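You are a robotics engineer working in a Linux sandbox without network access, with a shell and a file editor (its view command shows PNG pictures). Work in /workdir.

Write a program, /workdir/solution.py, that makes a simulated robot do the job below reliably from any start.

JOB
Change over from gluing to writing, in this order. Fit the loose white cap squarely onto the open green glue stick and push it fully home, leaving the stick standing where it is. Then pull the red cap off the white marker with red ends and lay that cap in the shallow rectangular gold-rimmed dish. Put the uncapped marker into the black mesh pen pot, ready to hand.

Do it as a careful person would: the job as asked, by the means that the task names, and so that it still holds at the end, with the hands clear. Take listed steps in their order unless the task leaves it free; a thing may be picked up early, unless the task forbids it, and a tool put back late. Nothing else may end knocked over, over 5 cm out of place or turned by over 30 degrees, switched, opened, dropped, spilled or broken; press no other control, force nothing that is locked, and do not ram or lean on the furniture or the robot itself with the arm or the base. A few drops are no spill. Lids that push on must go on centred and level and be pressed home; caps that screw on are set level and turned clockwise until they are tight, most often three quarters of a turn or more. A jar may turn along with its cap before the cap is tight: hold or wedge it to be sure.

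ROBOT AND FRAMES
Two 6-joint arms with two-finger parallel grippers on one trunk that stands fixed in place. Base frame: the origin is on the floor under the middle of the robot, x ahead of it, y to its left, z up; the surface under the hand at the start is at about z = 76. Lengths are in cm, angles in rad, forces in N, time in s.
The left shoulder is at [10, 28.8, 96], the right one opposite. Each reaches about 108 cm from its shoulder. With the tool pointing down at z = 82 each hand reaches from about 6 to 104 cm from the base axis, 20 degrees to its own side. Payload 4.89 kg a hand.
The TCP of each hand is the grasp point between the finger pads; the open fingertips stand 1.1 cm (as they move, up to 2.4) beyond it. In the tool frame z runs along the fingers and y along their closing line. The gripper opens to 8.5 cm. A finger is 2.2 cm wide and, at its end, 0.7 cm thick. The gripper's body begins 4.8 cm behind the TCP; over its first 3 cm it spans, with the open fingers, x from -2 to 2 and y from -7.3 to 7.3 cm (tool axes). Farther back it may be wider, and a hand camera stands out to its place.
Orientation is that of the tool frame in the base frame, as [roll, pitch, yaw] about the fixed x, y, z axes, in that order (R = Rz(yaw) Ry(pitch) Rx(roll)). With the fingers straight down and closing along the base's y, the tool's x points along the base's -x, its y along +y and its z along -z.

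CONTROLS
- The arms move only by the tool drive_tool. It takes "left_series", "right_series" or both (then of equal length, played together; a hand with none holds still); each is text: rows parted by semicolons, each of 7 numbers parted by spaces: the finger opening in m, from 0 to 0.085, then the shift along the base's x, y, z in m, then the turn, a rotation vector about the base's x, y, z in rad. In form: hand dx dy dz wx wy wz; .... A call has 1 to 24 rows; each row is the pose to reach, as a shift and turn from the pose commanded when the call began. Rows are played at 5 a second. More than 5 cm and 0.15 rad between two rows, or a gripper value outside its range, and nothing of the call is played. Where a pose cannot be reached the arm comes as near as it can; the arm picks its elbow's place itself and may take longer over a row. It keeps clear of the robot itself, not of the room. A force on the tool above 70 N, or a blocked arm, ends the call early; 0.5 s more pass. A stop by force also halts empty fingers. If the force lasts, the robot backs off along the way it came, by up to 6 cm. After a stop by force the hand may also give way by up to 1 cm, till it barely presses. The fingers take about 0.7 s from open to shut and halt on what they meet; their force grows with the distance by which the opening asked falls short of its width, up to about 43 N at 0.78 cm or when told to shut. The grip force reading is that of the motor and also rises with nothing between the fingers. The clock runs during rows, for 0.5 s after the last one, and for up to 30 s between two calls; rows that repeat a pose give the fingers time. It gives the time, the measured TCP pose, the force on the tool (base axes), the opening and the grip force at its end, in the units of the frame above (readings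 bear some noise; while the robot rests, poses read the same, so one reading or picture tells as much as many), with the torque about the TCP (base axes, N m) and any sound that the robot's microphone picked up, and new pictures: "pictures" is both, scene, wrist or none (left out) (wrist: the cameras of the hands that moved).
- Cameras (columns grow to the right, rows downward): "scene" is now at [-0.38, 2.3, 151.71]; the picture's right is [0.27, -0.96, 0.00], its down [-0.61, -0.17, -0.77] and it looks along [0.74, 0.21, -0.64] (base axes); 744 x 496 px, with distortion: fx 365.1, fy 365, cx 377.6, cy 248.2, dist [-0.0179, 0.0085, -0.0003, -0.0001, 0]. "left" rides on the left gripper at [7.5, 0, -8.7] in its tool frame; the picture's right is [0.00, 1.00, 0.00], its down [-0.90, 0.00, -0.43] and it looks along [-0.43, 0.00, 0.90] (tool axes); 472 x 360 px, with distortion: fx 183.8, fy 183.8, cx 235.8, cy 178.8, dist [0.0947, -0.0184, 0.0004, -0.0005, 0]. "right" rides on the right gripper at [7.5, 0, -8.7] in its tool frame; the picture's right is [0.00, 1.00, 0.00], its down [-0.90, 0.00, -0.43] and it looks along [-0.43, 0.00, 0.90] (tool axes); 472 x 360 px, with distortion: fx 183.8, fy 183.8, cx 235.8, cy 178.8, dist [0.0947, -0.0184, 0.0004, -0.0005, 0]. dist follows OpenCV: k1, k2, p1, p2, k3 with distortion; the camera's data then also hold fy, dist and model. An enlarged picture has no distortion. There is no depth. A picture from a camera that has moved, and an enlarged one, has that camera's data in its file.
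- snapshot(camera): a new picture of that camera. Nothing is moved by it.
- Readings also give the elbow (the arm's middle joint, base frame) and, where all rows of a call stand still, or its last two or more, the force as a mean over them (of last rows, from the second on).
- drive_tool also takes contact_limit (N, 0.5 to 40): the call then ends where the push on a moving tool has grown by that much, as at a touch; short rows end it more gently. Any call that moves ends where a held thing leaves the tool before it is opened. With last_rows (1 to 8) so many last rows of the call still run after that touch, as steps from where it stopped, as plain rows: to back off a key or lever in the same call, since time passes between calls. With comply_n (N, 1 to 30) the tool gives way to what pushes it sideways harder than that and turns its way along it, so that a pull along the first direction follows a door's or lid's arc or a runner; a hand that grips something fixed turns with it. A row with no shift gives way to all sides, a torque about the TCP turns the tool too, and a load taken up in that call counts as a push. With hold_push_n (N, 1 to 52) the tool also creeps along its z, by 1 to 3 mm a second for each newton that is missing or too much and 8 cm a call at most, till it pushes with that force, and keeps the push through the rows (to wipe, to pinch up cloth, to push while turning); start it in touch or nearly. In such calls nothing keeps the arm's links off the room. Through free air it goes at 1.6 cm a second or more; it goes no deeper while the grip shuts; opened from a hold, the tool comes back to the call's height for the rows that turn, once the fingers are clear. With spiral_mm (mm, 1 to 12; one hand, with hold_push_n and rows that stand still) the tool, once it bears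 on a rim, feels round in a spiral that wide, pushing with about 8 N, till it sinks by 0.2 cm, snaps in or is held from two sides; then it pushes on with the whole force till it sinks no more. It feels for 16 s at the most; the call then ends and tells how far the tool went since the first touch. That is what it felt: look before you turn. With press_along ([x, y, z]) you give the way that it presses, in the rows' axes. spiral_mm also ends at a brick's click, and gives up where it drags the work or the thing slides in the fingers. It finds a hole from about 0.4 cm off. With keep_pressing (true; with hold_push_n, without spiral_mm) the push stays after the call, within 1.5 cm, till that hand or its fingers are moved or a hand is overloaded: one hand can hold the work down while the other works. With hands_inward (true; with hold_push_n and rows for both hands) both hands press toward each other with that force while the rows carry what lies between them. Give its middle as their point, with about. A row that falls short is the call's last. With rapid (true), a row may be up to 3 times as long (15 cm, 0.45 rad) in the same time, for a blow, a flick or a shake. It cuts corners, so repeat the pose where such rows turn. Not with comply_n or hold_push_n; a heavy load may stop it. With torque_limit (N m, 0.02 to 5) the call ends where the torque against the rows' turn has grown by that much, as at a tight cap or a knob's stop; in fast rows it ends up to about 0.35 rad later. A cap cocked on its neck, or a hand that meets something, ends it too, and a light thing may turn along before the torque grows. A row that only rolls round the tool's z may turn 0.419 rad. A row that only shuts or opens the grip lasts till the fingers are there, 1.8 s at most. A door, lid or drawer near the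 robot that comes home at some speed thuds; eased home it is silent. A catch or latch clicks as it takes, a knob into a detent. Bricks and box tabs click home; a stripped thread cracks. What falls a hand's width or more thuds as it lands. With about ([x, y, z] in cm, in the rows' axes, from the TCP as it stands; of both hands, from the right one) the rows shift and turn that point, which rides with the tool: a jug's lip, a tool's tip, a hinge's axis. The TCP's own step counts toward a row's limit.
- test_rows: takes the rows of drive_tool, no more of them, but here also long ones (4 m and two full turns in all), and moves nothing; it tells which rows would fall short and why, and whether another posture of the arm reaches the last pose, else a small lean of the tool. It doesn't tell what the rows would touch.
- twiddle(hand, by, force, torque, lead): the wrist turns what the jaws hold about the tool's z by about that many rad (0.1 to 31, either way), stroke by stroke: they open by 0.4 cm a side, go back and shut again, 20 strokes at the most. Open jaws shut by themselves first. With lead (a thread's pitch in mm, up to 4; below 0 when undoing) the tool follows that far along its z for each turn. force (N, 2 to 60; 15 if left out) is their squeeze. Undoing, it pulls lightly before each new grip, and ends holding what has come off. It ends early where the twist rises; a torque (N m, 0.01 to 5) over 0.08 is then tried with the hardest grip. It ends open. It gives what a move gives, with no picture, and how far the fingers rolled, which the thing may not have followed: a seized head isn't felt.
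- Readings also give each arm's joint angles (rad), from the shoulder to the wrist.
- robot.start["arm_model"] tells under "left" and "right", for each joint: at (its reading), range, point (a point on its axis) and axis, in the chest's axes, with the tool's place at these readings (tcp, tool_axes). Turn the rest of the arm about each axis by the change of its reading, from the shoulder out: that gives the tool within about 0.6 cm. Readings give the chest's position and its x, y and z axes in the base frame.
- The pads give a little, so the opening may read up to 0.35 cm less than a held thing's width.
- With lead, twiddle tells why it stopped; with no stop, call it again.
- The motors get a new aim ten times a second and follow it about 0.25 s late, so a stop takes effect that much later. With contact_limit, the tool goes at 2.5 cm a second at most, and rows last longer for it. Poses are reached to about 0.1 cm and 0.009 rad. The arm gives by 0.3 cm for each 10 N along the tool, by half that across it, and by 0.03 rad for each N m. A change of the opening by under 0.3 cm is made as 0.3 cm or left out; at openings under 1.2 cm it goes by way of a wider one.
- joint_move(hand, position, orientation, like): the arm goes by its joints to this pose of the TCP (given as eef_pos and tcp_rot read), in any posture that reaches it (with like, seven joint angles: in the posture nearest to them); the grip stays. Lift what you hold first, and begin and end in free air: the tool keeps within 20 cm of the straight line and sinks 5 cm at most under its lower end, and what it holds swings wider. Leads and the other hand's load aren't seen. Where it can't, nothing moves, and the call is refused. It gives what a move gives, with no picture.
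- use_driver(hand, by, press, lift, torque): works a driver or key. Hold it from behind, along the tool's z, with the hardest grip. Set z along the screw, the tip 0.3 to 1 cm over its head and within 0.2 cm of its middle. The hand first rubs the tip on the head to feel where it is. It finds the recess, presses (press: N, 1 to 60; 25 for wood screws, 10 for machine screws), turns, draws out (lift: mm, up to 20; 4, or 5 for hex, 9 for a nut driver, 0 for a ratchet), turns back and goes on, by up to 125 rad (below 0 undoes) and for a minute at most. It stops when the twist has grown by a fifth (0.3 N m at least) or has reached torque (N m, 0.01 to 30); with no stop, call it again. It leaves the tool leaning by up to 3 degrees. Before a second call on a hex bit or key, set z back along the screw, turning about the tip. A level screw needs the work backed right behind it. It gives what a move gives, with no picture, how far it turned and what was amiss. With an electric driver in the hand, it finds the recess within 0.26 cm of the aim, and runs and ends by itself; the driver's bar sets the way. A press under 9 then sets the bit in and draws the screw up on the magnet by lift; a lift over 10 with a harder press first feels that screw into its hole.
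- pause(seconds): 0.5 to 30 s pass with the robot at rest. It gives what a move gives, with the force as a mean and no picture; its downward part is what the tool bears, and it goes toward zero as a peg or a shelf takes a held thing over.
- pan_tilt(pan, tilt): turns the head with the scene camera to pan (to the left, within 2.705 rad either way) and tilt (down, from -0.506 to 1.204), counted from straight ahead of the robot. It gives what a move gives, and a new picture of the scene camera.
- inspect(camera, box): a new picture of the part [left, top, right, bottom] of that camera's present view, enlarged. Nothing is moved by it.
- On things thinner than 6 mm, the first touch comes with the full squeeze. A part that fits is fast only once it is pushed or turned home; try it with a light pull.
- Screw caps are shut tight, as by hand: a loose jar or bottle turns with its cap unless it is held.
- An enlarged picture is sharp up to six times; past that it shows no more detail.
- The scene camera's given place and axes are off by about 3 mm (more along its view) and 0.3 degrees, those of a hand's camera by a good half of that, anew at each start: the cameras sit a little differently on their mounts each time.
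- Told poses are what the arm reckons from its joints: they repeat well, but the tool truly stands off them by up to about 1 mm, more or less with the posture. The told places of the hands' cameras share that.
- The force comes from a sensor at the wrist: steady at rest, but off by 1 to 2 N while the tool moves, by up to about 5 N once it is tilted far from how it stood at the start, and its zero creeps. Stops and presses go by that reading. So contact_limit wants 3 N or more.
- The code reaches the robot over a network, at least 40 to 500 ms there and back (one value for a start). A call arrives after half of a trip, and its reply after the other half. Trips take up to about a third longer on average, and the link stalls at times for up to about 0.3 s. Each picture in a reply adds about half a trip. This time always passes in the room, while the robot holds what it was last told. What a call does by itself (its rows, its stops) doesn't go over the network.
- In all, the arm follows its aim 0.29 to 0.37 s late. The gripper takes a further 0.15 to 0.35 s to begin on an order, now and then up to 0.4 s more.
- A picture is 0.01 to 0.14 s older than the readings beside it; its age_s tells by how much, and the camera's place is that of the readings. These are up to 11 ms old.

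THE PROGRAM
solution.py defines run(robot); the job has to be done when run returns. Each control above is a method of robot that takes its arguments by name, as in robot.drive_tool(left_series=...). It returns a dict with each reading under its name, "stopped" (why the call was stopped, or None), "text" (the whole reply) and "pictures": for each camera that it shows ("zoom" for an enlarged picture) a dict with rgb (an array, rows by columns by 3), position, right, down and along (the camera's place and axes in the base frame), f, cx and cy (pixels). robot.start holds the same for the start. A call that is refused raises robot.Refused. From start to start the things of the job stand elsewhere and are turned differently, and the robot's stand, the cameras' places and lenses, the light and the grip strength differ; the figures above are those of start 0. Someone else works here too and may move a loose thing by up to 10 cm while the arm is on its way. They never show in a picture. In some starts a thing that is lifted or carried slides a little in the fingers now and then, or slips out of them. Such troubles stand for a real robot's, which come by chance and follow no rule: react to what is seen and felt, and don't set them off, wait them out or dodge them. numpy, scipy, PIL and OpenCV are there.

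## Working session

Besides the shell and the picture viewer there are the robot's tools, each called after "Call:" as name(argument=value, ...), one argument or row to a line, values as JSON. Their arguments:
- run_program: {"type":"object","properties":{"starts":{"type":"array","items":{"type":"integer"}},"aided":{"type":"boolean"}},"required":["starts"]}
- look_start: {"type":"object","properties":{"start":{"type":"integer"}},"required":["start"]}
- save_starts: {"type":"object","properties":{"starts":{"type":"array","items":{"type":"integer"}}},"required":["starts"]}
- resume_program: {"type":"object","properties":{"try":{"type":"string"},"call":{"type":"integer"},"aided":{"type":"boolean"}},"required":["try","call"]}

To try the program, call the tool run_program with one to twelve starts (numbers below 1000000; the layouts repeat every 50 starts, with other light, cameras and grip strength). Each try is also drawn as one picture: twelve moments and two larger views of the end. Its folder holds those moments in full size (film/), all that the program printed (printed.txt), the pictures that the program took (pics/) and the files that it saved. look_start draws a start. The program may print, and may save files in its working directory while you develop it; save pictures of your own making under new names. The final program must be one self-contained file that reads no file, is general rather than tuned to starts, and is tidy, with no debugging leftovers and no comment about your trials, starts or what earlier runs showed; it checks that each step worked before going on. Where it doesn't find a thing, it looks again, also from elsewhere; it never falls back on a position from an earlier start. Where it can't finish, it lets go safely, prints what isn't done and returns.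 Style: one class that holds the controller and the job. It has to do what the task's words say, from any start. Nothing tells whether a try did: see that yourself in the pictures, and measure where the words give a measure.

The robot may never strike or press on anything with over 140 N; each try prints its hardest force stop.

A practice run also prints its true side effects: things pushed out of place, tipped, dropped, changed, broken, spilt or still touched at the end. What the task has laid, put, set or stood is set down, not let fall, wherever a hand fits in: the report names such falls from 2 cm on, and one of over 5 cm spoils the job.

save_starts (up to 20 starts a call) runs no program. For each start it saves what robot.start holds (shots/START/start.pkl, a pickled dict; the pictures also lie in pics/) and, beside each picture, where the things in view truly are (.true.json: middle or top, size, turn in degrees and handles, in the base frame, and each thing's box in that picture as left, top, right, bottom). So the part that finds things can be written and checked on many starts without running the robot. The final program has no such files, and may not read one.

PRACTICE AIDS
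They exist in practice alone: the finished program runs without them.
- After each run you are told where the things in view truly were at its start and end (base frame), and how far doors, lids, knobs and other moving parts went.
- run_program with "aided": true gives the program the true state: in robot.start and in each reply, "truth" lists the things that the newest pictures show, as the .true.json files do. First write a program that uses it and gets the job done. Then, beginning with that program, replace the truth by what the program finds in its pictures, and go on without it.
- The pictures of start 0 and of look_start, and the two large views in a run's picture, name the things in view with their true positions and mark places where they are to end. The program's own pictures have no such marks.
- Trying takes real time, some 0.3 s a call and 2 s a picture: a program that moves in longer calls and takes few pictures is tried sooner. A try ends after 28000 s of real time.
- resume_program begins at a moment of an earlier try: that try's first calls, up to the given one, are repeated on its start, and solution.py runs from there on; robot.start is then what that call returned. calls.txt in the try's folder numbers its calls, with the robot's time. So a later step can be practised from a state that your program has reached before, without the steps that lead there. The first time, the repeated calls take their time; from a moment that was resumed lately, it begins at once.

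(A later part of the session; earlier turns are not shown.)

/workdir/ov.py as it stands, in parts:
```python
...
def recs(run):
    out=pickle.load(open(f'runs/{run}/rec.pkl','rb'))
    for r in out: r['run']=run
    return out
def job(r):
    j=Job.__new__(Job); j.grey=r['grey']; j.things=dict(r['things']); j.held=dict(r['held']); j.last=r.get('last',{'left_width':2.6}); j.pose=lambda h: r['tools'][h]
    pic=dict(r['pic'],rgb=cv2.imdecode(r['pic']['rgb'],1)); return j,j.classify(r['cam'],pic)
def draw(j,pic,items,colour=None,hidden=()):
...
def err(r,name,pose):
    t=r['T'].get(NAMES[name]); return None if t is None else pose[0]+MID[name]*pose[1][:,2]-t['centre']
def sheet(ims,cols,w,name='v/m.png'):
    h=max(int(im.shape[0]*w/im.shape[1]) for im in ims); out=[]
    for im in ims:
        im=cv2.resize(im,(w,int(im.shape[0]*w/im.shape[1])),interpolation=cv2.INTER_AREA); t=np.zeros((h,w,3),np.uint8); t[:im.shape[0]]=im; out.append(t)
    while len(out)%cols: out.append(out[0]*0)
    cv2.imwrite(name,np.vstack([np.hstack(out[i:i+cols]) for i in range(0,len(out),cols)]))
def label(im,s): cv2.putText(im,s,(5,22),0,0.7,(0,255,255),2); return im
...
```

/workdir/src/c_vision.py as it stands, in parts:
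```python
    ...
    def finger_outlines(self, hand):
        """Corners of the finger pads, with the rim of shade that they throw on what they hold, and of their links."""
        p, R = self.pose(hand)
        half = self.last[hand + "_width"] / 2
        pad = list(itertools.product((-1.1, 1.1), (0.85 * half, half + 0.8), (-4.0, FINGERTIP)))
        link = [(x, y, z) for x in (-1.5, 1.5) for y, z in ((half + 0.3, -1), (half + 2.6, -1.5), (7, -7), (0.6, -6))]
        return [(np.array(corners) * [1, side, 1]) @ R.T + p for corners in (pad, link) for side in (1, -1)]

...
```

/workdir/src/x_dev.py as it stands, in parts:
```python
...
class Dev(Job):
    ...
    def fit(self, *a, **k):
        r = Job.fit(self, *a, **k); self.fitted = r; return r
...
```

Call:
run_program(
  starts=[0,1,3],
  aided=true,
)

```text
start 0: the program ran to its end; ended at 233 s after 110 calls; force stops 0; side effects: none; picture: runs/037_start0/film.png
truly, at the start (base frame, cm): glue stick middle [52.3, 33.2, 80.1], turned -137.0 degrees; red marker middle [60.1, 9.1, 76.8], turned 0.0 degrees; gold-rimmed dish middle [115.8, 0.7, 77.1], turned -90.0 degrees; pen pot middle [73.7, -23.0, 80.9], turned 25.0 degrees; glue stick cap middle [62.0, 27.0, 77.3], turned -90.0 degrees
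truly, at the end (base frame, cm): glue stick middle [52.5, 33.2, 80.1], turned -137.0 degrees; red marker middle [72.2, -22.7, 82.2], turned 29.0 degrees; gold-rimmed dish middle [115.8, 0.7, 77.1], turned -90.0 degrees; pen pot middle [73.7, -23.0, 80.9], turned 25.0 degrees
truly, parts that move: swing-out ruler turns from 0 (shut) to 90 (open) degrees: 0 at the start, 0 to 0 on the way, 0 at the end; trimmer rail turns from 0 (shut) to 100 (open) degrees: -0 at the start, -0 to -0 on the way, -0 at the end; tape runner cover turns from 0 (shut) to 105 (open) degrees: -0 at the start, -0 to -0 on the way, -0 at the end; width stop slides from 0 (shut) to 90 (open) mm: 0 at the start, 0 to 0 on the way, 0 at the end
Done.

start 1: the program ran to its end; ended at 350 s after 161 calls; force stops 0; side effects: none; picture: runs/037_start1/film.png
truly, at the start (base frame, cm): glue stick middle [58.6, 26.3, 80.1], turned -136.0 degrees; red marker middle [70.1, 9.1, 76.8], turned 0.0 degrees; gold-rimmed dish middle [125.8, 0.7, 77.1], turned -90.0 degrees; pen pot middle [71.3, -43.6, 80.9], turned 38.0 degrees; glue stick cap middle [72.0, 27.0, 77.3], turned -90.0 degrees; red marker cap middle [70.2, 14.4, 76.8], turned 0.0 degrees
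truly, at the end (base frame, cm): glue stick middle [58.7, 26.3, 80.1], turned -136.0 degrees; red marker middle [70.9, -42.9, 81.9], turned -31.0 degrees; gold-rimmed dish middle [126.9, 0.4, 77.1], turned -96.0 degrees; pen pot middle [71.4, -43.7, 80.9], turned 38.0 degrees
truly, parts that move: swing-out ruler turns from 0 (shut) to 90 (open) degrees: 0 at the start, 0 to 0 on the way, 0 at the end; trimmer rail turns from 0 (shut) to 100 (open) degrees: -0 at the start, -0 to -0 on the way, -0 at the end; width stop slides from 0 (shut) to 90 (open) mm: 0 at the start, 0 to 0 on the way, 0 at the end
Trouble: the marker slipped out of the fingers
Done.

start 3: the program ran to its end; ended at 252 s after 110 calls; force stops 0; side effects: none; picture: runs/037_start3/film.png
truly, at the start (base frame, cm): glue stick middle [56.9, 37.8, 80.1], turned -134.0 degrees; red marker middle [60.1, 9.1, 76.8], turned 0.0 degrees; gold-rimmed dish middle [115.8, 0.7, 77.1], turned -90.0 degrees; pen pot middle [53.9, -17.9, 80.9], turned 68.0 degrees
truly, at the end (base frame, cm): glue stick middle [57.0, 37.8, 80.1], turned -135.0 degrees; red marker middle [55.2, -17.0, 82.1], turned -124.0 degrees; gold-rimmed dish middle [115.8, 0.7, 77.1], turned -90.0 degrees; pen pot middle [53.9, -17.9, 80.9], turned 68.0 degrees; glue stick cap middle [57.0, 37.8, 84.0], turned -75.0 degrees
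truly, parts that move: swing-out ruler turns from 0 (shut) to 90 (open) degrees: 0 at the start, 0 to 0 on the way, 0 at the end; trimmer rail turns from 0 (shut) to 100 (open) degrees: -0 at the start, -0 to -0 on the way, -0 at the end; tape runner cover turns from 0 (shut) to 105 (open) degrees: -0 at the start, -0 to -0 on the way, -0 at the end; width stop slides from 0 (shut) to 90 (open) mm: 0 at the start, 0 to 0 on the way, 0 at the end
Done.
```

```bash
cd /workdir; cat runs/037_start0/log.txt | cut -c1-190; echo; grep -vE "measure|fits" runs/037_start1/log.txt | cut -c1-170
```

```text
  5    9 measure stick scene q 0.88 s 108 z [0. 0. 1.]  [-0.15 -0.56  0.05] tilt 0
  7    9 measure marker scene q 0.82 s 144 z [0.03 1.   0.  ]  [-0.02 -0.48 -0.05] tilt 89
  9    9 measure pot scene q 0.56 s 83 z [0. 0. 1.]  [ 0.2  -0.46  0.  ] tilt 0
 11    9 measure lid scene q 0.96 s 32 z [0. 0. 1.]  notruth
 13   20 measure lid left q 0.96 s 41 z [0. 0. 1.]  [ 0.15 -0.05  0.05] tilt 0
 16   31 take left lid w 2.55 F 43.2 [ 0.07 -0.14 -0.05] tilt 0
 19   36 hold left lid moved 0.11 q 0.92 s 11 [ 0.05 -0.    3.03] ang -179.7 err [ 0.06 -0.01  0.01] tilt 0
 19   36 aim 0.85 0.00 lid [ 0.06 -0.01  0.01] tilt 0 stick [ 0.13 -0.03  0.05] tilt 0 off [  0.27   0.48 -12.56]
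 21   38 hold left lid moved 0.11 q 0.89 s 8 [-0.06  0.    3.03] ang -179.7 err [ 0.12 -0.14 -0.03] tilt 0
 21   38 aim 0.86 0.00 lid [ 0.12 -0.14 -0.03] tilt 0 stick [ 0.17 -0.04  0.05] tilt 0 off [  0.05   0.1  -12.62]
 23   44     stopped in row 14 (left hand): the force on the tool changed by as much as was asked; the 
 23   44 touch 0.06 [0.7, -0.5, 0.7]
 24   46      heard: snap
 24   46 pushed -0.09 [-3.3, -0.5, 23.0] [52.5, 33.3, 84.0] [52.5, 33.2, 80.1]
 27   51 measure capped stick left q 0.93 s 77 z [0. 0. 1.]  [0.18 0.03 0.05] tilt 0
 31   56 measure capped stick scene q 0.92 s 82 z [0. 0. 1.]  [-0.11 -0.52  0.05] tilt 0
 33   56 measure pot scene q 0.56 s 83 z [0. 0. 1.]  [ 0.2  -0.46  0.  ] tilt 0
 35   56 measure dish scene q 0.77 s inf z [0. 0. 1.]  [ 0.05 -0.48  0.  ] tilt 0
 37   56 measure marker scene q 0.83 s 143 z [0.03 1.   0.  ]  [-0.01 -0.48 -0.05] tilt 89
 39   64 measure capped stick left q 0.88 s 70 z [0. 0. 1.]  [0.17 0.01 0.05] tilt 0
 42   72 measure pot right q 0.68 s 82 z [0. 0. 1.]  [ 0.03 -0.19  0.  ] tilt 0
 46   85 measure dish left q 0.87 s inf z [0. 0. 1.]  [ 0.25 -0.06  0.  ] tilt 0
 46   85 hold (np.float64(3.4792036732051037), 'left', 1.8, 0.35)
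 51  101 measure marker right q 0.83 s 127 z [0.03 1.   0.  ]  [ 0.18 -0.   -0.05] tilt 89
 54  110 take right marker w 1.36 F 42.8 [ 0.1  -0.   -0.05] tilt 89
 56  112 hold right marker moved 0.00 q 0.74 s 219 [-6.57 -0.    1.76] ang 89.7 err [ 0.08 -0.02 -0.  ] tilt 89
 56  112 meeting [56.  6. 93.] [ 0.7  -0.72 -0.  ]
 59  122 hold right marker moved 0.00 q 0.78 s 217 [-6.57 -0.    1.76] ang 89.7 err [ 0.08 -0.08 -0.05] tilt 90
 63  134 take left marker w 1.39 F 42.1 [ 0.06 -0.11 -0.05] tilt 90
 64  134 hold left marker moved 0.00 q 0.57 s 130 [-0.   -0.    0.68] ang 20.0 err [ 0.06 -0.11 -0.05] tilt 90
 66  137 hold left marker moved 0.00 q 0.55 s 182 [-0.   -0.    0.68] ang 20.0 err [ 0.08 -0.11 -0.04] tilt 90
 68  141 take right marker w 1.83 F 42.3 [ 0.18 -0.1  -0.04] tilt 90
 69  143      heard: pop
 74  149 gap after told 1.15 true 1.14 w 1.8 1.39
 78  159 hover 88
 80  165 hold left bare marker moved 0.00 q 0.71 s 162 [-0.   -0.    0.68] ang 20.0 err [ 0.09 -0.04  0.05] tilt 90
 81  165 measure dish left q 0.70 s inf z [0. 0. 1.]  [ 0.32 -0.03  0.  ] tilt 0
 82  165 nose 1.00
 82  165 lane 14.999999999999998 3.5 [110.5    6.34  78.  ] [ 4.18  0.   12.14]
 83  171 over nib (3.7 3.4 80.58) cap (3.7 3.3 80.00) 121 -172.0 mk 104 
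 85  178 stripped nib (-1.1 1.7 80.96) cap (3.6 3.4 77.40) 90 -107.0 mk 105 
 87  180 nose -0.74
 88  180 nose -0.73
 92  185 fits q 0.84 s 236 q 0.86 s 104 q 0.84 s 237 q 0.84 s 102
 92  185 cap q 0.84 s 237 [ 0.96 -0.3  -0.02] [ 0.06 -0.09  0.07] tilt 90
 92  185 lip [112.09   5.66  77.03] 1.5868859761148189
 92  185 inset 3.34 [113.84   5.12  77.47]
 95  195 hold left bare marker moved 0.00 q 0.50 s 153 [-0.   -0.    0.68] ang 20.0 err [ 0.03  0.01 -0.11] tilt 172
 96  195 measure pot left q 0.50 s 79 z [0. 0. 1.]  [ 0.   -0.12  0.  ] tilt 0
 99  206     stopped in row 13 (left hand): the force on the tool changed by as much as was asked; the 
 99  206 pot floor -0.38 [ 0.48  0.   -0.88]
105  223 measure pot right q 0.55 s 82 z [0. 0. 1.]  [ 0.01 -0.19  0.  ] tilt 0
106  223 in pot 0.0267
110  233 cpu 18

 16   33 take left lid w 2.6 F 30.8 [-0.01  0.04 -0.05] tilt 0
 19   37 hold left lid moved 0.46 q -0.06 s 3 [ 0.25 -0.    2.52] ang 180.0 err [-0.07  0.25 -2.17] tilt 0
 19   37 aim 0.88 0.00 lid [-0.07  0.25 -2.17] tilt 0 stick [0.   0.03 0.05] tilt 0 off [  0.38  -1.12 -13.08]
 21   40 hold left lid moved 0.06 q -0.10 s 2 [0.21 0.   2.57] ang 180.0 err [-0.06  0.21 -2.27] tilt 0
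 21   40 aim 0.86 0.00 lid [-0.06  0.21 -2.27] tilt 0 stick [0.01 0.04 0.05] tilt 0 off [  0.07   0.03 -12.48]
 23   47     stopped in row 17 (left hand): the force on the tool changed by as much as was asked; the 
 23   47 touch -0.31 [-0.3, 0.2, 1.0]
 24   49 pushed -0.54 [-1.9, 1.1, 24.2] [58.9, 26.1, 85.7] [58.8, 26.3, 80.2]
 32   63     stopped in row 10 (left hand): the force on the tool changed by as much as was asked; the 
 33   66      heard: snap
 36   72     stopped in row 9 (left hand): the force on the tool changed by as much as was asked; the c
 36   72 top 0.00
 56  108 hold (np.float64(2.075736217719376), 'left', 0.6, 0.35)
 64  133 take right marker w 1.4 F 31.0 [-0.01 -0.09  0.05] tilt 90
 66  136 hold right marker moved 0.00 q 0.73 s 226 [-6.58  0.    1.72] ang 89.8 err [ 0.06 -0.04  0.01] tilt 90
 66  136 meeting [56.  6. 93.] [ 0.7  -0.72 -0.  ]
 68  145     stopped in row 17 (right hand): the held thing left the tool; the commanded pose is now th heard: thud
 68  145 TROUBLE the marker slipped out of the fingers
 91  186 hold (np.float64(2.148978405219376), 'left', 0.6, 0.35)
 99  210 take right marker w 1.37 F 30.6 [ 0.    0.03 -0.05] tilt 89
101  213 hold right marker moved 0.00 q 0.75 s 225 [-6.56  0.    1.72] ang 90.0 err [-0.01  0.04 -0.05] tilt 89
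101  213 meeting [56.  6. 93.] [ 0.7  -0.72 -0.  ]
103  216 hold right marker moved 0.00 q 0.75 s 226 [-6.56  0.    1.72] ang 90.0 err [-0.12  0.11  0.02] tilt 90
107  228 take left marker w 1.4 F 30.3 [0.03 0.13 0.  ] tilt 90
108  228 hold left marker moved 0.00 q 0.74 s 174 [0.4  0.   1.74] ang 20.3 err [0.03 0.13 0.  ] tilt 90
110  231 hold left marker moved 0.00 q 0.71 s 231 [0.4  0.   1.74] ang 20.3 err [0.02 0.12 0.02] tilt 90
112  236 take right marker w 1.85 F 30.7 [0.   0.1  0.02] tilt 90
113  238      heard: pop
118  243 gap after told 1.21 true 1.21 w 1.85 1.4
122  254 hover 88
125  261 hold left bare marker moved 0.00 q 0.73 s 193 [0.4  0.   1.74] ang 20.3 err [0.01 0.18 0.01] tilt 90
127  261 nose 1.00
127  261 lane 11.0 2.1669921875 [120.07   6.49  78.  ] [ 4.63  0.   13.19]
128  268 over nib (1.9 2.7 80.45) cap (2.2 2.9 79.80) 118 -154.0 mk 101 
129  273 stripped nib (-1.5 1.6 81.12) cap (2.0 2.7 78.10) 115 -145.0 mk 101 
131  275 nose -0.62
132  275 nose -0.66
136  280 cap q 0.79 s 259 [ 0.85 -0.29 -0.45] [ 0.02  0.02 -0.1 ] tilt 115
136  280 lip [120.45   6.52  78.4 ] 0.3835102678305429
137  286 before nib (-0.5 1.9 78.87) cap (2.0 2.7 78.10) 115 -145.0 mk 104 
138  291 pushed nib (0.5 2.2 78.27) cap (2.5 2.4 78.10) 115 -151.0 mk 103 
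139  295 after nib (-2.7 1.4 82.01) cap (2.5 2.4 78.10) 115 -151.0 mk 103 
143  300 cap q 0.80 s 259 [ 0.81 -0.39 -0.45] notruth
143  300 lip [122.08   6.8   78.43] 1.8998461446821162
143  300 inset 2.72 [123.74   6.    78.04]
146  312 hold left bare marker moved 0.46 q 0.71 s 188 [0.49 0.   1.81] ang 17.9 err [-0.01  0.06 -0.04] tilt 151
150  323     stopped in row 14 (left hand): the force on the tool changed by as much as was asked; the 
150  323 pot floor -0.21 [ 0.36 -0.6  -0.71]
157  341 in pot 0.0267
161  350 cpu 24
```

View /workdir/runs/037_start1/film.png

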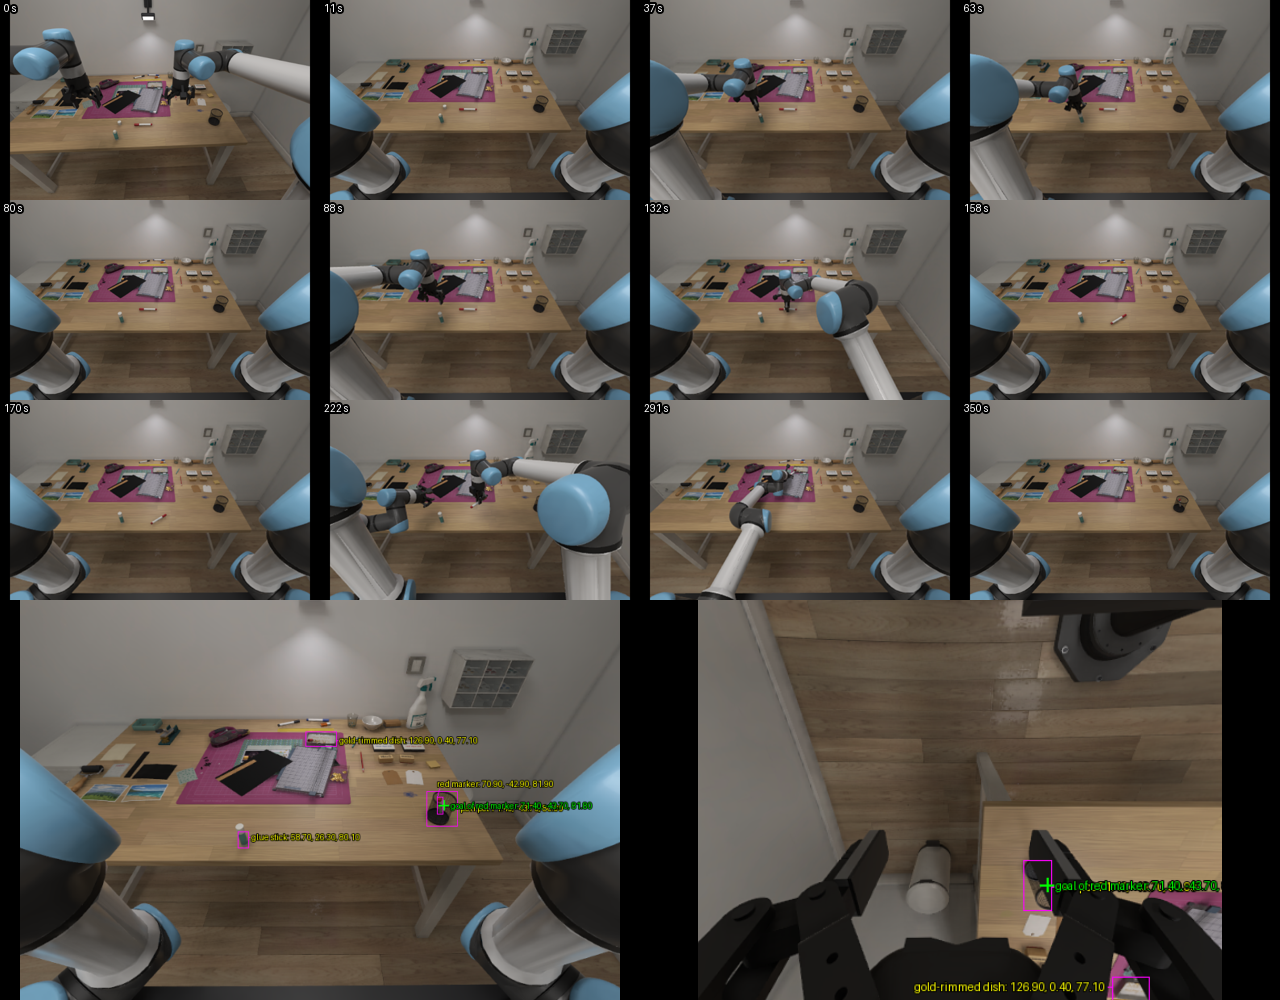

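```bash
cd /workdir && python3 ov.py 3 520 037_start1:19,21,125,136,143,146; grep -vE "measure|fits" runs/037_start3/log.txt | cut -c1-170
```

```text
 16   36 take left lid w 2.6 F 20.5 [ 0.04 -0.09 -0.05] tilt 0
 19   41 hold left lid moved 0.06 q 0.96 s 10 [-0.03  0.    3.  ] ang 179.9 err [ 0.06 -0.1  -0.07] tilt 0
 19   41 aim 0.88 0.00 lid [ 0.06 -0.1  -0.07] tilt 0 stick [ 0.04 -0.08  0.05] tilt 0 off [  0.58  -0.27 -12.58]
 21   44 hold left lid moved 0.10 q 0.97 s 13 [0.07 0.   2.98] ang 179.9 err [ 0.07 -0.02 -0.09] tilt 0
 21   44 aim 0.83 0.00 lid [ 0.07 -0.02 -0.09] tilt 0 stick [-0.01 -0.07  0.05] tilt 0 off [  0.03  -0.04 -12.66]
 23   51     stopped in row 15 (left hand): the force on the tool changed by as much as was asked; the 
 23   51 touch 0.08 [0.1, -0.5, 0.8]
 24   54      heard: snap
 24   54 pushed -0.07 [-1.9, -1.2, 23.6] [57.0, 37.8, 84.0] [57.0, 37.8, 80.1]
 46   98 hold (np.float64(3.4792036732051037), 'right', 1.8, 0.35)
 53  121 take left marker w 1.36 F 20.1 [-0.03 -0.14 -0.05] tilt 89
 55  123 hold left marker moved 0.00 q 0.75 s 226 [-6.53  0.    1.7 ] ang 89.8 err [-0.02 -0.09 -0.  ] tilt 89
 55  123 meeting [56. -6. 93.] [ 0.7   0.72 -0.  ]
 57  128 hold left marker moved 0.00 q 0.77 s 224 [-6.53  0.    1.7 ] ang 89.8 err [-0.05 -0.05  0.05] tilt 89
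 61  141 take right marker w 1.39 F 20.6 [-0.05 -0.13  0.05] tilt 89
 62  141 hold right marker moved 0.00 q 0.47 s 123 [ 0.   -0.    0.63] ang 20.3 err [-0.05 -0.13  0.05] tilt 89
 64  144 hold right marker moved 0.00 q 0.47 s 174 [ 0.   -0.    0.63] ang 20.3 err [-0.05 -0.12  0.05] tilt 89
 66  149 take left marker w 1.84 F 20.5 [-0.08  0.    0.05] tilt 89
 67  152      heard: pop
 72  158 gap after told 1.30 true 1.28 w 1.84 1.39
 76  169 hover 88
 79  177 hold right bare marker moved 0.41 q 0.67 s 152 [-0.02  0.    1.03] ang 21.2 err [ 0.23  0.14 -0.02] tilt 89
 81  177 nose 1.00
 81  177 lane 14.999999999999998 3.5 [110.42  -5.18  78.  ] [ 4.38  0.   12.41]
 82  185 over nib (3.5 3.3 80.45) cap (3.5 3.2 79.90) 124 -118.0 mk 106 
 84  192 stripped nib (-1.1 1.5 81.07) cap (2.6 2.6 77.40) 90 -68.0 mk 107 
 86  194 nose -0.98
 87  194 nose -0.97
 91  201 cap q 0.54 s 137 [ 0.92  0.4  -0.07] notruth
 91  201 lip [111.34  -5.49  76.9 ] 0.9149605578915674
 91  201 inset 2.59 [113.04  -4.75  77.25]
 93  210 hold right bare marker moved 1.05 q 0.71 s 169 [0.22 0.   0.65] ang 14.8 err [0.07 0.02 0.01] tilt 166
 96  215 hold right bare marker moved 0.00 q 0.72 s 181 [0.22 0.   0.65] ang 14.8 err [0.03 0.04 0.04] tilt 172
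100  228     stopped in row 13 (right hand): the force on the tool changed by as much as was asked; the
100  228 pot floor -0.25 [-0.34 -0.2  -0.92]
106  240 in pot 0.0244
110  251 cpu 21
```

View /workdir/v/m.png

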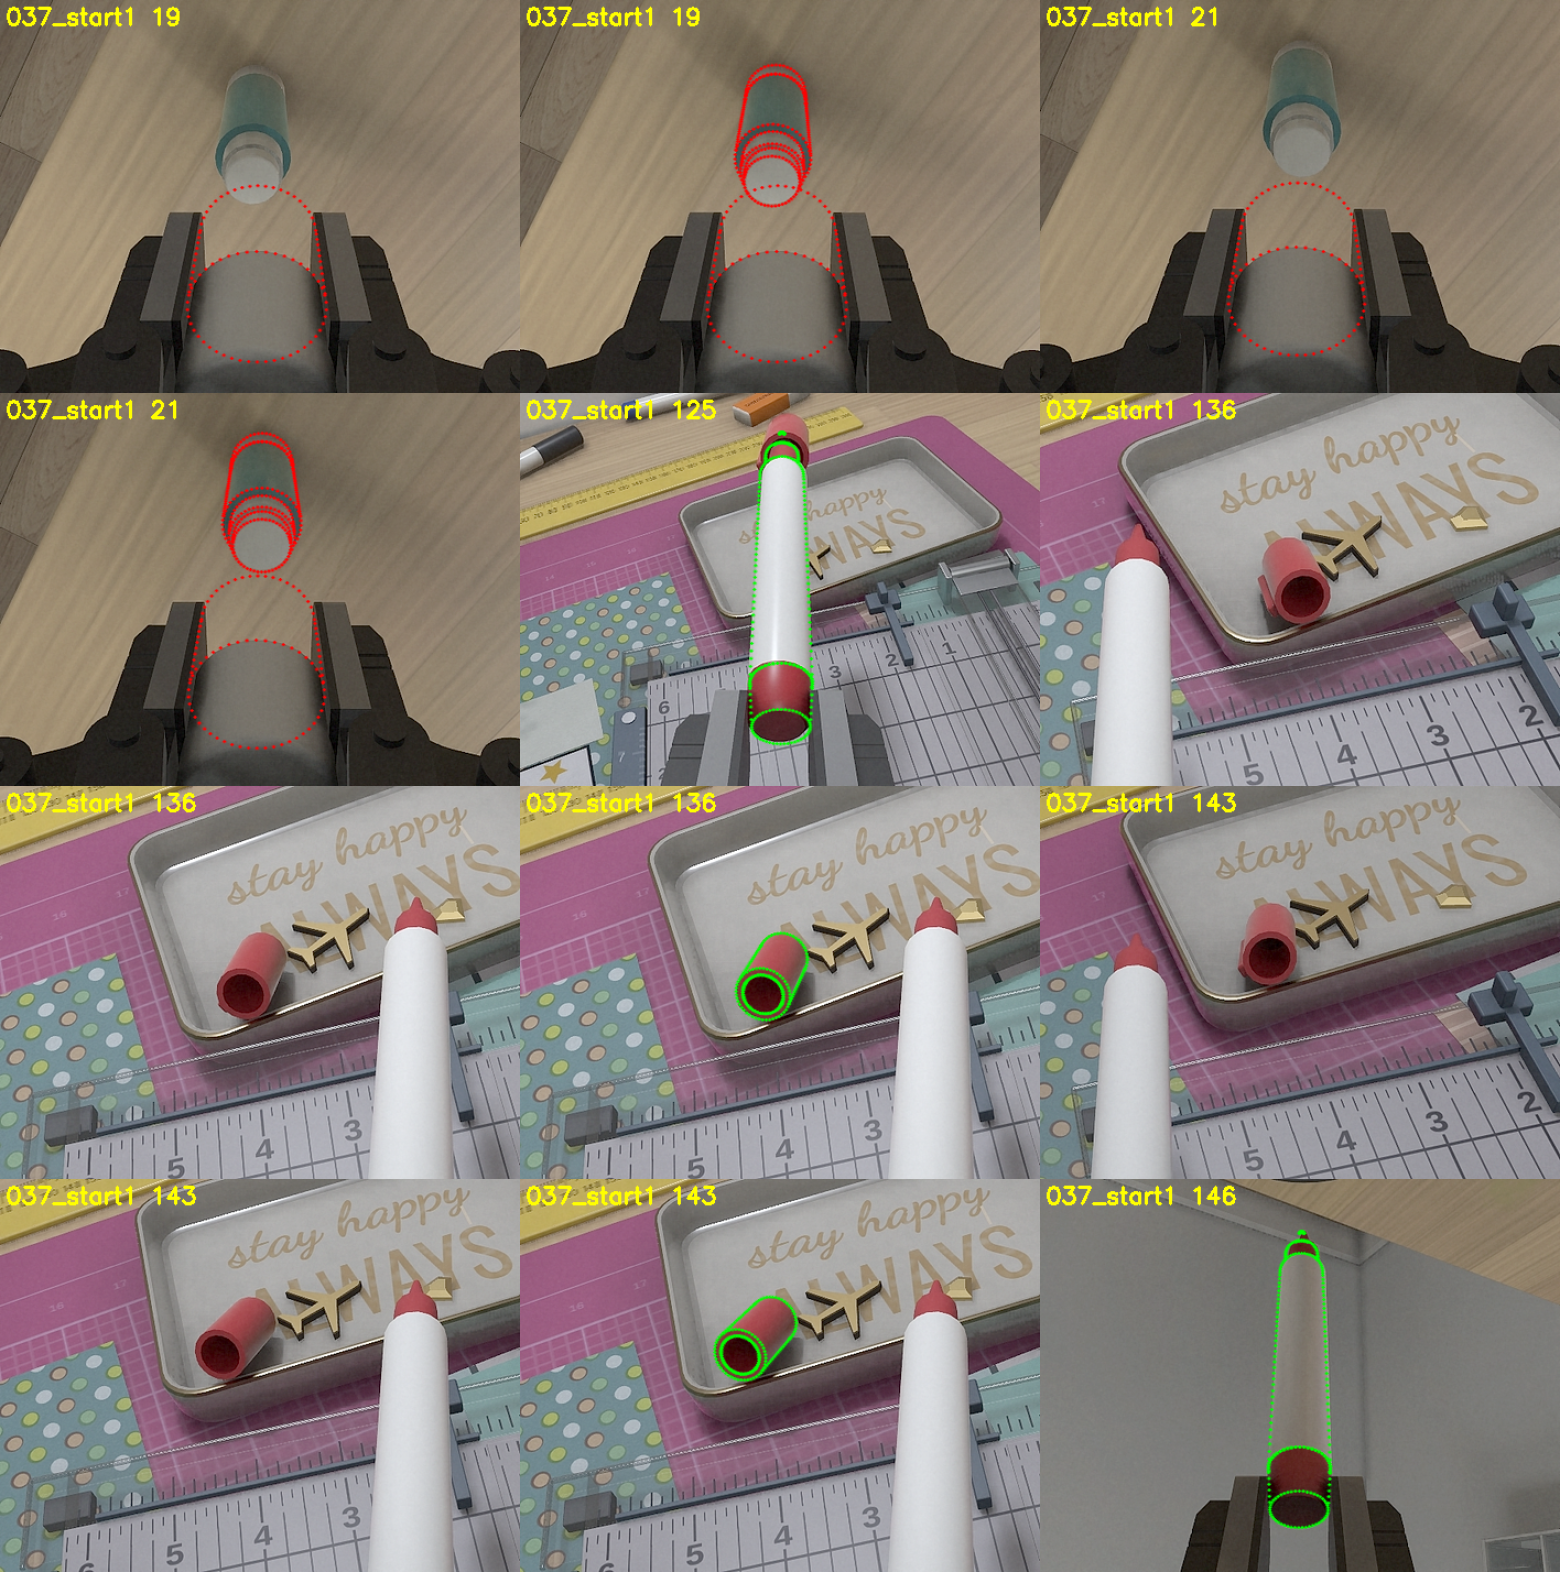

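```bash
cd /workdir && cat > t27.py <<'E'
from ov import *
import glob,os,time
R=[]
for f in sorted(glob.glob('runs/*/rec.pkl')):
    run=f.split('/')[1]
    try: rs=recs(run)
    except Exception as e: continue
    R+=[r for r in rs if r.get('tag')=='hold' and r.get('name')=='lid' and 'before' in r and 'last' in r]
print(len(R))
ims=[]
for r in R:
    j,pic=job(r); hand=r['hand']; before=r['before']; p,Rt=j.pose(hand); x,y,z=Rt.T
    hidden=[*r['hidden'],*j.finger_outlines(hand)]
    out=[]
    for off in [(0,0),(0.9,-1.7),(-0.8,1.6)]:
        b=(before[0]+off[0]*x+off[1]*z,before[1]); t=time.time()
        guesses=[(b[0]+a*x+c*z,b[1]) for a in np.arange(-1.6,1.61,0.1) for c in np.arange(-2.4,2.41,0.15)]
        pose,q,s=j.fit('lid',b,[pic],(x,z),(),hidden,guesses,float(sys.argv[1]))
        e=err(r,'lid',pose); out.append('%s q%.2f s%.0f'%(None if e is None else (e@Rt)[::2],q,s))
        if off==(0,0): ims.append(label(draw(j,pic,[('lid',pose)],'pale',hidden),r['run']))
    print(r['run'],r['n'],*out,'%.1fs'%(time.time()-t))
sheet(ims[-12:],3,600)
E
python3 t27.py 0.003
```

```text
17Traceback (most recent call last):
  File "/workdir/t27.py", line 13, in <module>
    hidden=[*r['hidden'],*j.finger_outlines(hand)]
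             ~^^^^^^^^^^
KeyError: 'hidden'
```

```bash
cd /workdir && sed -i "s/\*r\['hidden'\]/*r.get('hidden',[j.outline('stick',j.things['stick'])])/" t27.py && python3 t27.py 0.003
```

```text
17
025_start3 19 [-0.02 -0.02] q0.97 s54 [-0.02 -0.03] q0.97 s54 [-0.02 -0.03] q0.97 s54 0.5s
025_start3 21 [-0.02 -0.02] q0.96 s59 [-0.02 -0.02] q0.96 s59 [-0.02 -0.02] q0.96 s59 0.5s
025_start3 26 [-0.08  0.1 ] q0.97 s59 [-0.08  0.1 ] q0.97 s59 [-0.08  0.1 ] q0.97 s59 0.5s
025_start3 31 [-0.07  0.04] q0.97 s60 [-0.07  0.04] q0.97 s60 [-0.07  0.04] q0.97 s60 0.5s
036_start0 19 [-0.1   0.07] q0.90 s49 [-0.1   0.07] q0.90 s49 [-0.1   0.07] q0.90 s49 0.5s
036_start0 21 [-0.06  0.06] q0.88 s47 [-0.05  0.05] q0.88 s47 [-0.06  0.06] q0.88 s47 0.5s
036_start1 19 [-0.13  0.15] q0.95 s51 [-0.12  0.14] q0.95 s51 [-0.12  0.14] q0.95 s51 0.5s
036_start1 21 [-0.11  0.2 ] q0.94 s53 [-0.11  0.2 ] q0.94 s53 [-0.11  0.2 ] q0.94 s53 0.5s
036_start2 28 [0.01 0.01] q0.95 s54 [0.01 0.01] q0.95 s54 [0.01 0.01] q0.95 s54 0.5s
036_start3 19 [-0.13  0.01] q0.97 s55 [-0.14  0.02] q0.97 s55 [-0.13  0.01] q0.97 s55 0.5s
036_start3 21 [-0.02  0.06] q0.96 s59 [-0.02  0.06] q0.96 s59 [-0.02  0.06] q0.96 s59 0.6s
037_start0 19 [-0.03 -0.03] q0.92 s51 [-0.03 -0.03] q0.92 s51 [-0.03 -0.03] q0.92 s51 0.6s
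037_start0 21 [-0.13 -0.03] q0.89 s48 [-0.13 -0.03] q0.89 s48 [-0.13 -0.03] q0.89 s48 0.6s
037_start1 19 [ 0.17 -0.18] q0.85 s42 [ 0.61 -0.84] q0.81 s43 [-1.13  1.77] q0.93 s40 0.5s
037_start1 21 [ 0.27 -0.29] q0.82 s40 [ 0.65 -0.86] q0.78 s41 [-1.01  1.61] q0.90 s38 0.5s
037_start3 19 [-0.08  0.02] q0.97 s55 [-0.08  0.02] q0.97 s55 [-0.08  0.02] q0.97 s55 0.6s
037_start3 21 [-0.05  0.08] q0.97 s60 [-0.05  0.08] q0.97 s60 [-0.05  0.08] q0.97 s60 0.6s
```

View /workdir/v/m.png

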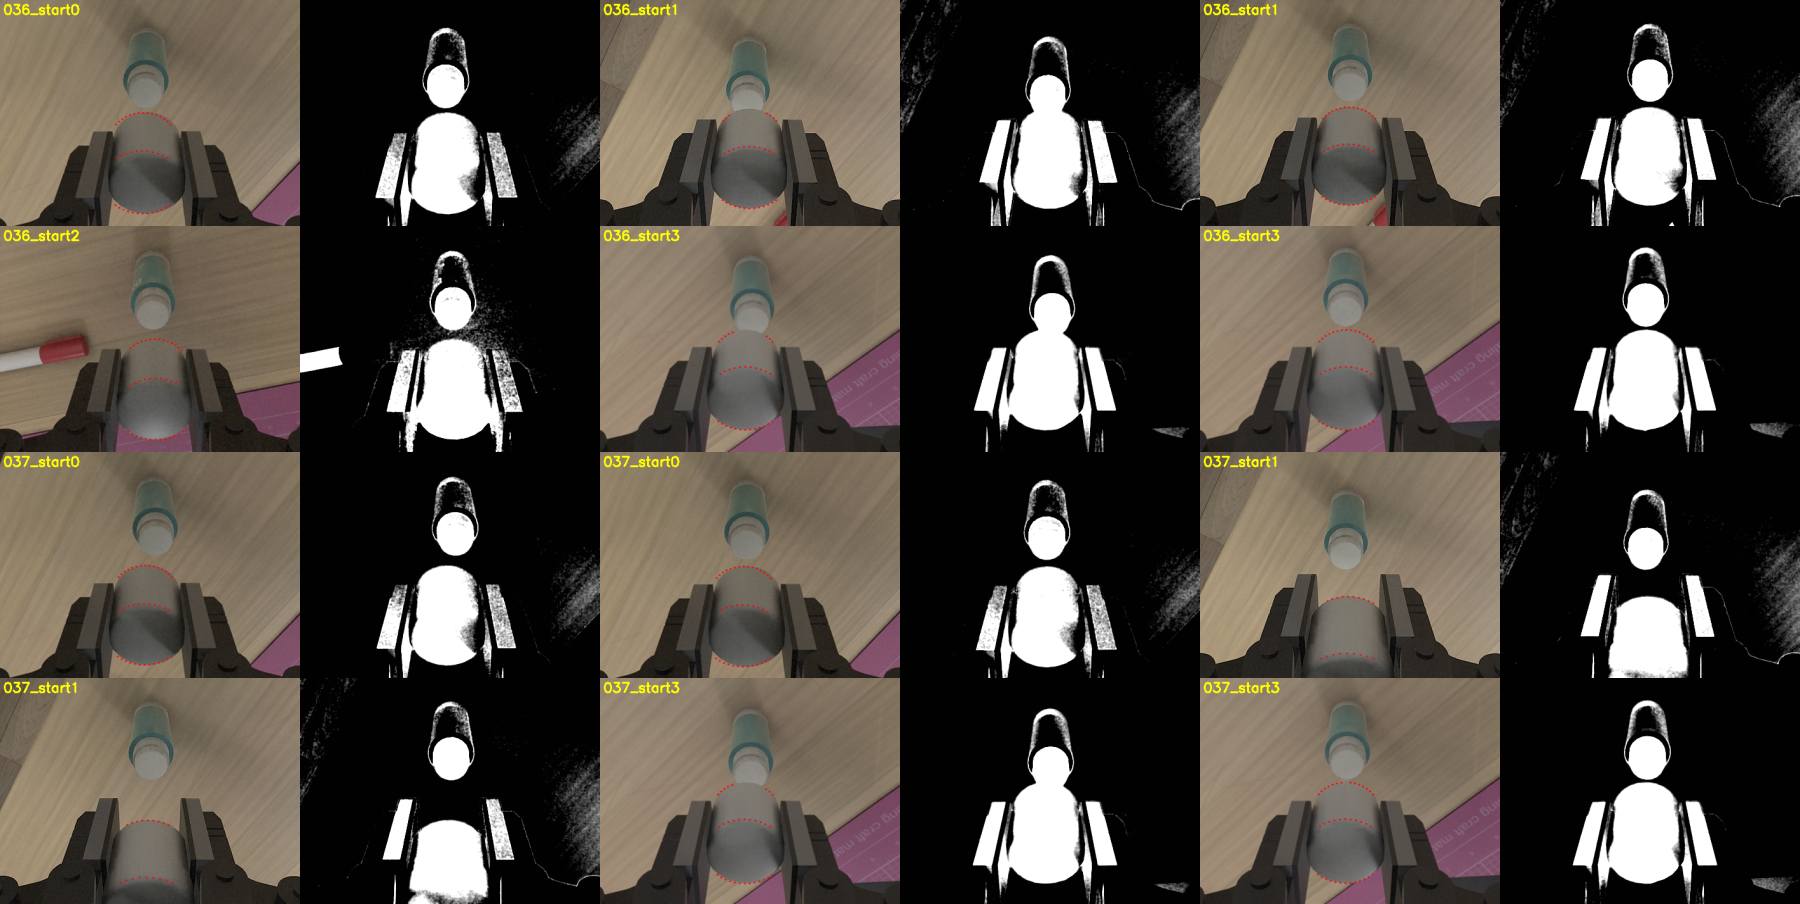

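```bash
cd /workdir && sed -e "s/for off in .*/for off in [(0,0.0),(0,0.25),(0,-0.25)]:/" -e "s/b=(before\[0\]+off\[0\]\*x+off\[1\]\*z,before\[1\])/b=(before[0],turn(off[1]*y)@before[1])/" -e "s/(x,z),(),hidden/(x,z),(y,),hidden/" -e "s/q,s))/q,s)+' %.1f'%np.degrees(np.arcsin(pose[1][:,2]@x)))/" t27.py > t28.py && python3 t28.py 0.003
```

```text
17
025_start3 19 [-0.01 -0.03] q0.96 s54 -0.5 [-0.26  0.18] q0.96 s52 -12.7 [ 0.58 -0.7 ] q0.96 s50 14.6 0.7s
025_start3 21 [-0.04  0.01] q0.96 s59 -0.7 [-0.04  0.01] q0.96 s59 -0.7 [ 0.57 -0.68] q0.96 s56 14.2 0.6s
025_start3 26 [-0.09  0.1 ] q0.97 s59 -1.2 [-0.1   0.11] q0.97 s59 -1.6 [ 0.6  -0.68] q0.96 s55 15.9 0.6s
025_start3 31 [-0.09  0.07] q0.97 s60 -0.8 [-0.08  0.05] q0.97 s60 -0.8 [ 0.65 -0.78] q0.96 s56 16.5 0.7s
036_start0 19 [-0.13  0.1 ] q0.90 s51 -1.8 [-0.24  0.15] q0.90 s48 -11.3 [ 0.61 -0.71] q0.88 s46 16.2 0.6s
036_start0 21 [-0.05  0.03] q0.87 s49 -3.2 [-0.16  0.11] q0.87 s47 -11.9 [ 0.43 -0.46] q0.86 s44 11.8 0.6s
036_start1 19 [-0.18  0.2 ] q0.95 s52 -1.9 [-0.37  0.32] q0.94 s49 -14.4 [ 0.5  -0.54] q0.94 s47 14.5 0.7s
036_start1 21 [-0.02  0.1 ] q0.94 s53 3.3 [-0.16  0.23] q0.94 s54 -1.9 [ 0.45 -0.43] q0.94 s50 14.1 0.6s
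036_start2 28 [-0.11  0.12] q0.96 s54 -4.9 [-0.12  0.05] q0.94 s52 -14.4 [ 0.56 -0.58] q0.94 s51 13.6 0.6s
036_start3 19 [-0.15  0.03] q0.97 s55 -0.8 [-0.16  0.04] q0.97 s55 -0.6 [ 0.27 -0.44] q0.96 s53 10.3 0.6s
036_start3 21 [-0.03  0.07] q0.96 s59 -0.3 [-0.2   0.21] q0.96 s56 -10.2 [ 0.53 -0.56] q0.96 s55 13.5 0.6s
037_start0 19 [-0.08  0.01] q0.92 s52 -3.3 [-0.16  0.04] q0.92 s49 -11.3 [ 0.54 -0.65] q0.91 s47 13.9 0.6s
037_start0 21 [-0.19  0.03] q0.89 s49 -3.7 [-0.21 -0.05] q0.88 s47 -15.4 [ 0.07 -0.24] q0.89 s46 5.9 0.8s
037_start1 19 [-0.08  0.12] q0.86 s43 -6.2 [-1.04  1.52] q0.92 s44 -15.4 [-0.91  1.49] q0.92 s39 3.4 0.7s
037_start1 21 [ 0.23 -0.27] q0.82 s41 -3.5 [-0.81  1.21] q0.89 s42 -12.8 [-0.49  0.97] q0.88 s37 7.7 0.7s
037_start3 19 [-0.11  0.06] q0.97 s55 -1.1 [-0.31  0.22] q0.96 s53 -12.5 [ 0.6  -0.76] q0.95 s51 15.3 0.6s
037_start3 21 [-0.08  0.11] q0.97 s59 -1.1 [-0.08  0.11] q0.97 s59 -1.1 [ 0.63 -0.72] q0.96 s55 16.2 0.6s
```

```bash
cd /workdir && grep -H " hold [lr]" runs/*/log.txt | grep -v "moved 0.0" | grep -v "moved 0.1" | cut -c6-170; grep -H "left the tool\|slipped" runs/*/log.txt | cut -c6-150
```

```text
027_start0/log.txt: 29   60 hold left marker moved 0.36 q 0.64 s 52 [-6.56  0.    1.9 ] ang 89.0 err [-0.   -0.16 -0.2 ] tilt 89
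027_start0/log.txt: 36   74 hold right marker moved 1.12 q 0.57 s 45 [-0.35  0.    1.64] ang 15.0 err [ 0.39  0.76 -0.44] tilt 89
027_start0/log.txt: 40   80 hold right marker moved 0.45 q 0.55 s 51 [-0.36  0.    0.92] ang 13.8 err [ 0.59  0.99 -0.53] tilt 89
027_start0/log.txt: 44   84 hold right marker moved 0.45 q 0.63 s 49 [0.33 0.   0.28] ang 9.8 err [ 0.54  0.8  -0.38] tilt 89
028_start0/log.txt: 36   76 hold right marker moved 0.61 q 0.59 s 54 [-0.33 -0.    1.17] ang 13.5 err [ 0.29  0.38 -0.25] tilt 89
028_start0/log.txt: 38   78 hold right marker moved 0.58 q 0.68 s 123 [-0.32  0.    1.14] ang 13.5 err [ 0.29  0.35 -0.23] tilt 89
028_start0/log.txt: 51  102 hold right bare marker moved 0.68 q 0.55 s 49 [-0.34 -0.    1.25] ang 12.6 err [ 0.41  0.07 -0.47] tilt 115
028_start17/log.txt: 30   54 hold right marker moved 0.51 q 0.68 s 102 [-6.63  0.    1.82] ang 88.4 err [-0.05 -0.19 -0.3 ] tilt 89
028_start19/log.txt: 30   61 hold right marker moved 0.43 q 0.70 s 86 [-6.66 -0.    1.98] ang 89.4 err [-0.   -0.04 -0.27] tilt 89
028_start19/log.txt: 33   70 hold right marker moved 0.51 q 0.70 s 89 [-6.64 -0.    1.99] ang 89.0 err [-0.05  0.07 -0.34] tilt 90
028_start19/log.txt: 38   80 hold left marker moved 0.62 q 0.83 s 55 [-0.18 -0.    2.2 ] ang 13.4 err [ 0.39 -0.35 -0.3 ] tilt 90
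028_start19/log.txt: 40   82 hold left marker moved 0.83 q 0.79 s 96 [-0.28  0.    2.38] ang 13.8 err [ 0.54 -0.51 -0.41] tilt 90
028_start19/log.txt: 53  105 hold left bare marker moved 2.63 q 0.45 s 22 [-0.27  0.    2.61] ang 3.0 err [ 0.45  0.16 -1.76] tilt 106
028_start19/log.txt: 85  158 hold left bare marker moved 1.22 q 0.50 s 31 [-0.42  0.    2.74] ang 14.1 err [ 0.87 -0.14 -0.81] tilt 106
028_start19/log.txt: 87  163 hold left bare marker moved 0.97 q 0.77 s 58 [-0.35  0.    2.5 ] ang 14.1 err [ 0.59 -0.57 -0.41] tilt 90
028_start19/log.txt: 91  172 hold right bare marker moved 0.32 q 0.82 s 54 [4.82 0.   8.97] ang -142.9 err [-0.02  0.08  0.14] tilt 90
028_start19/log.txt: 97  187 hold right bare marker moved 0.40 q 0.69 s 91 [4.77 0.   8.99] ang -143.7 err [-0.07  0.17 -0.01] tilt 18
036_start2/log.txt: 28   39 hold left lid moved 0.31 q 0.94 s 10 [-0.04  0.    2.6 ] ang -179.7 err [-0.01 -0.03  0.  ] tilt 0
037_start1/log.txt: 19   37 hold left lid moved 0.46 q -0.06 s 3 [ 0.25 -0.    2.52] ang 180.0 err [-0.07  0.25 -2.17] tilt 0
037_start1/log.txt:146  312 hold left bare marker moved 0.46 q 0.71 s 188 [0.49 0.   1.81] ang 17.9 err [-0.01  0.06 -0.04] tilt 151
037_start3/log.txt: 79  177 hold right bare marker moved 0.41 q 0.67 s 152 [-0.02  0.    1.03] ang 21.2 err [ 0.23  0.14 -0.02] tilt 89
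037_start3/log.txt: 93  210 hold right bare marker moved 1.05 q 0.71 s 169 [0.22 0.   0.65] ang 14.8 err [0.07 0.02 0.01] tilt 166
025_start9/log.txt: 18   33     stopped in row 7 (left hand): the held thing left the tool; the commanded pose is now the 
026_start5/log.txt: 64  157     stopped in row 22 (left hand): the held thing left the tool; the commanded pose is now the
028_start17/log.txt: 31   56     stopped in row 6 (right hand): the held thing left the tool; the commanded pose is now the heard: thud
028_start17/log.txt:    raise Trouble("the %s slipped out of the fingers" % name)
028_start17/log.txt:<run_path>.Trouble: the marker slipped out of the fingers
029_start12/log.txt: 30   61     stopped in row 7 (left hand): the held thing left the tool; the commanded pose is now the  heard: thud
029_start12/log.txt:    raise Trouble("the %s slipped out of the fingers" % name)
029_start12/log.txt:<run_path>.Trouble: the marker slipped out of the fingers
032_start2/log.txt: 32   70     stopped in row 7 (right hand): the held thing left the tool; the commanded pose is now the heard: thud
032_start2/log.txt:    raise Trouble("the %s slipped out of the fingers" % name)
032_start2/log.txt:<run_path>.Trouble: the marker slipped out of the fingers
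037_start1/log.txt: 68  145     stopped in row 17 (right hand): the held thing left the tool; the commanded pose is now th heard: thud
037_start1/log.txt: 68  145 TROUBLE the marker slipped out of the fingers
```

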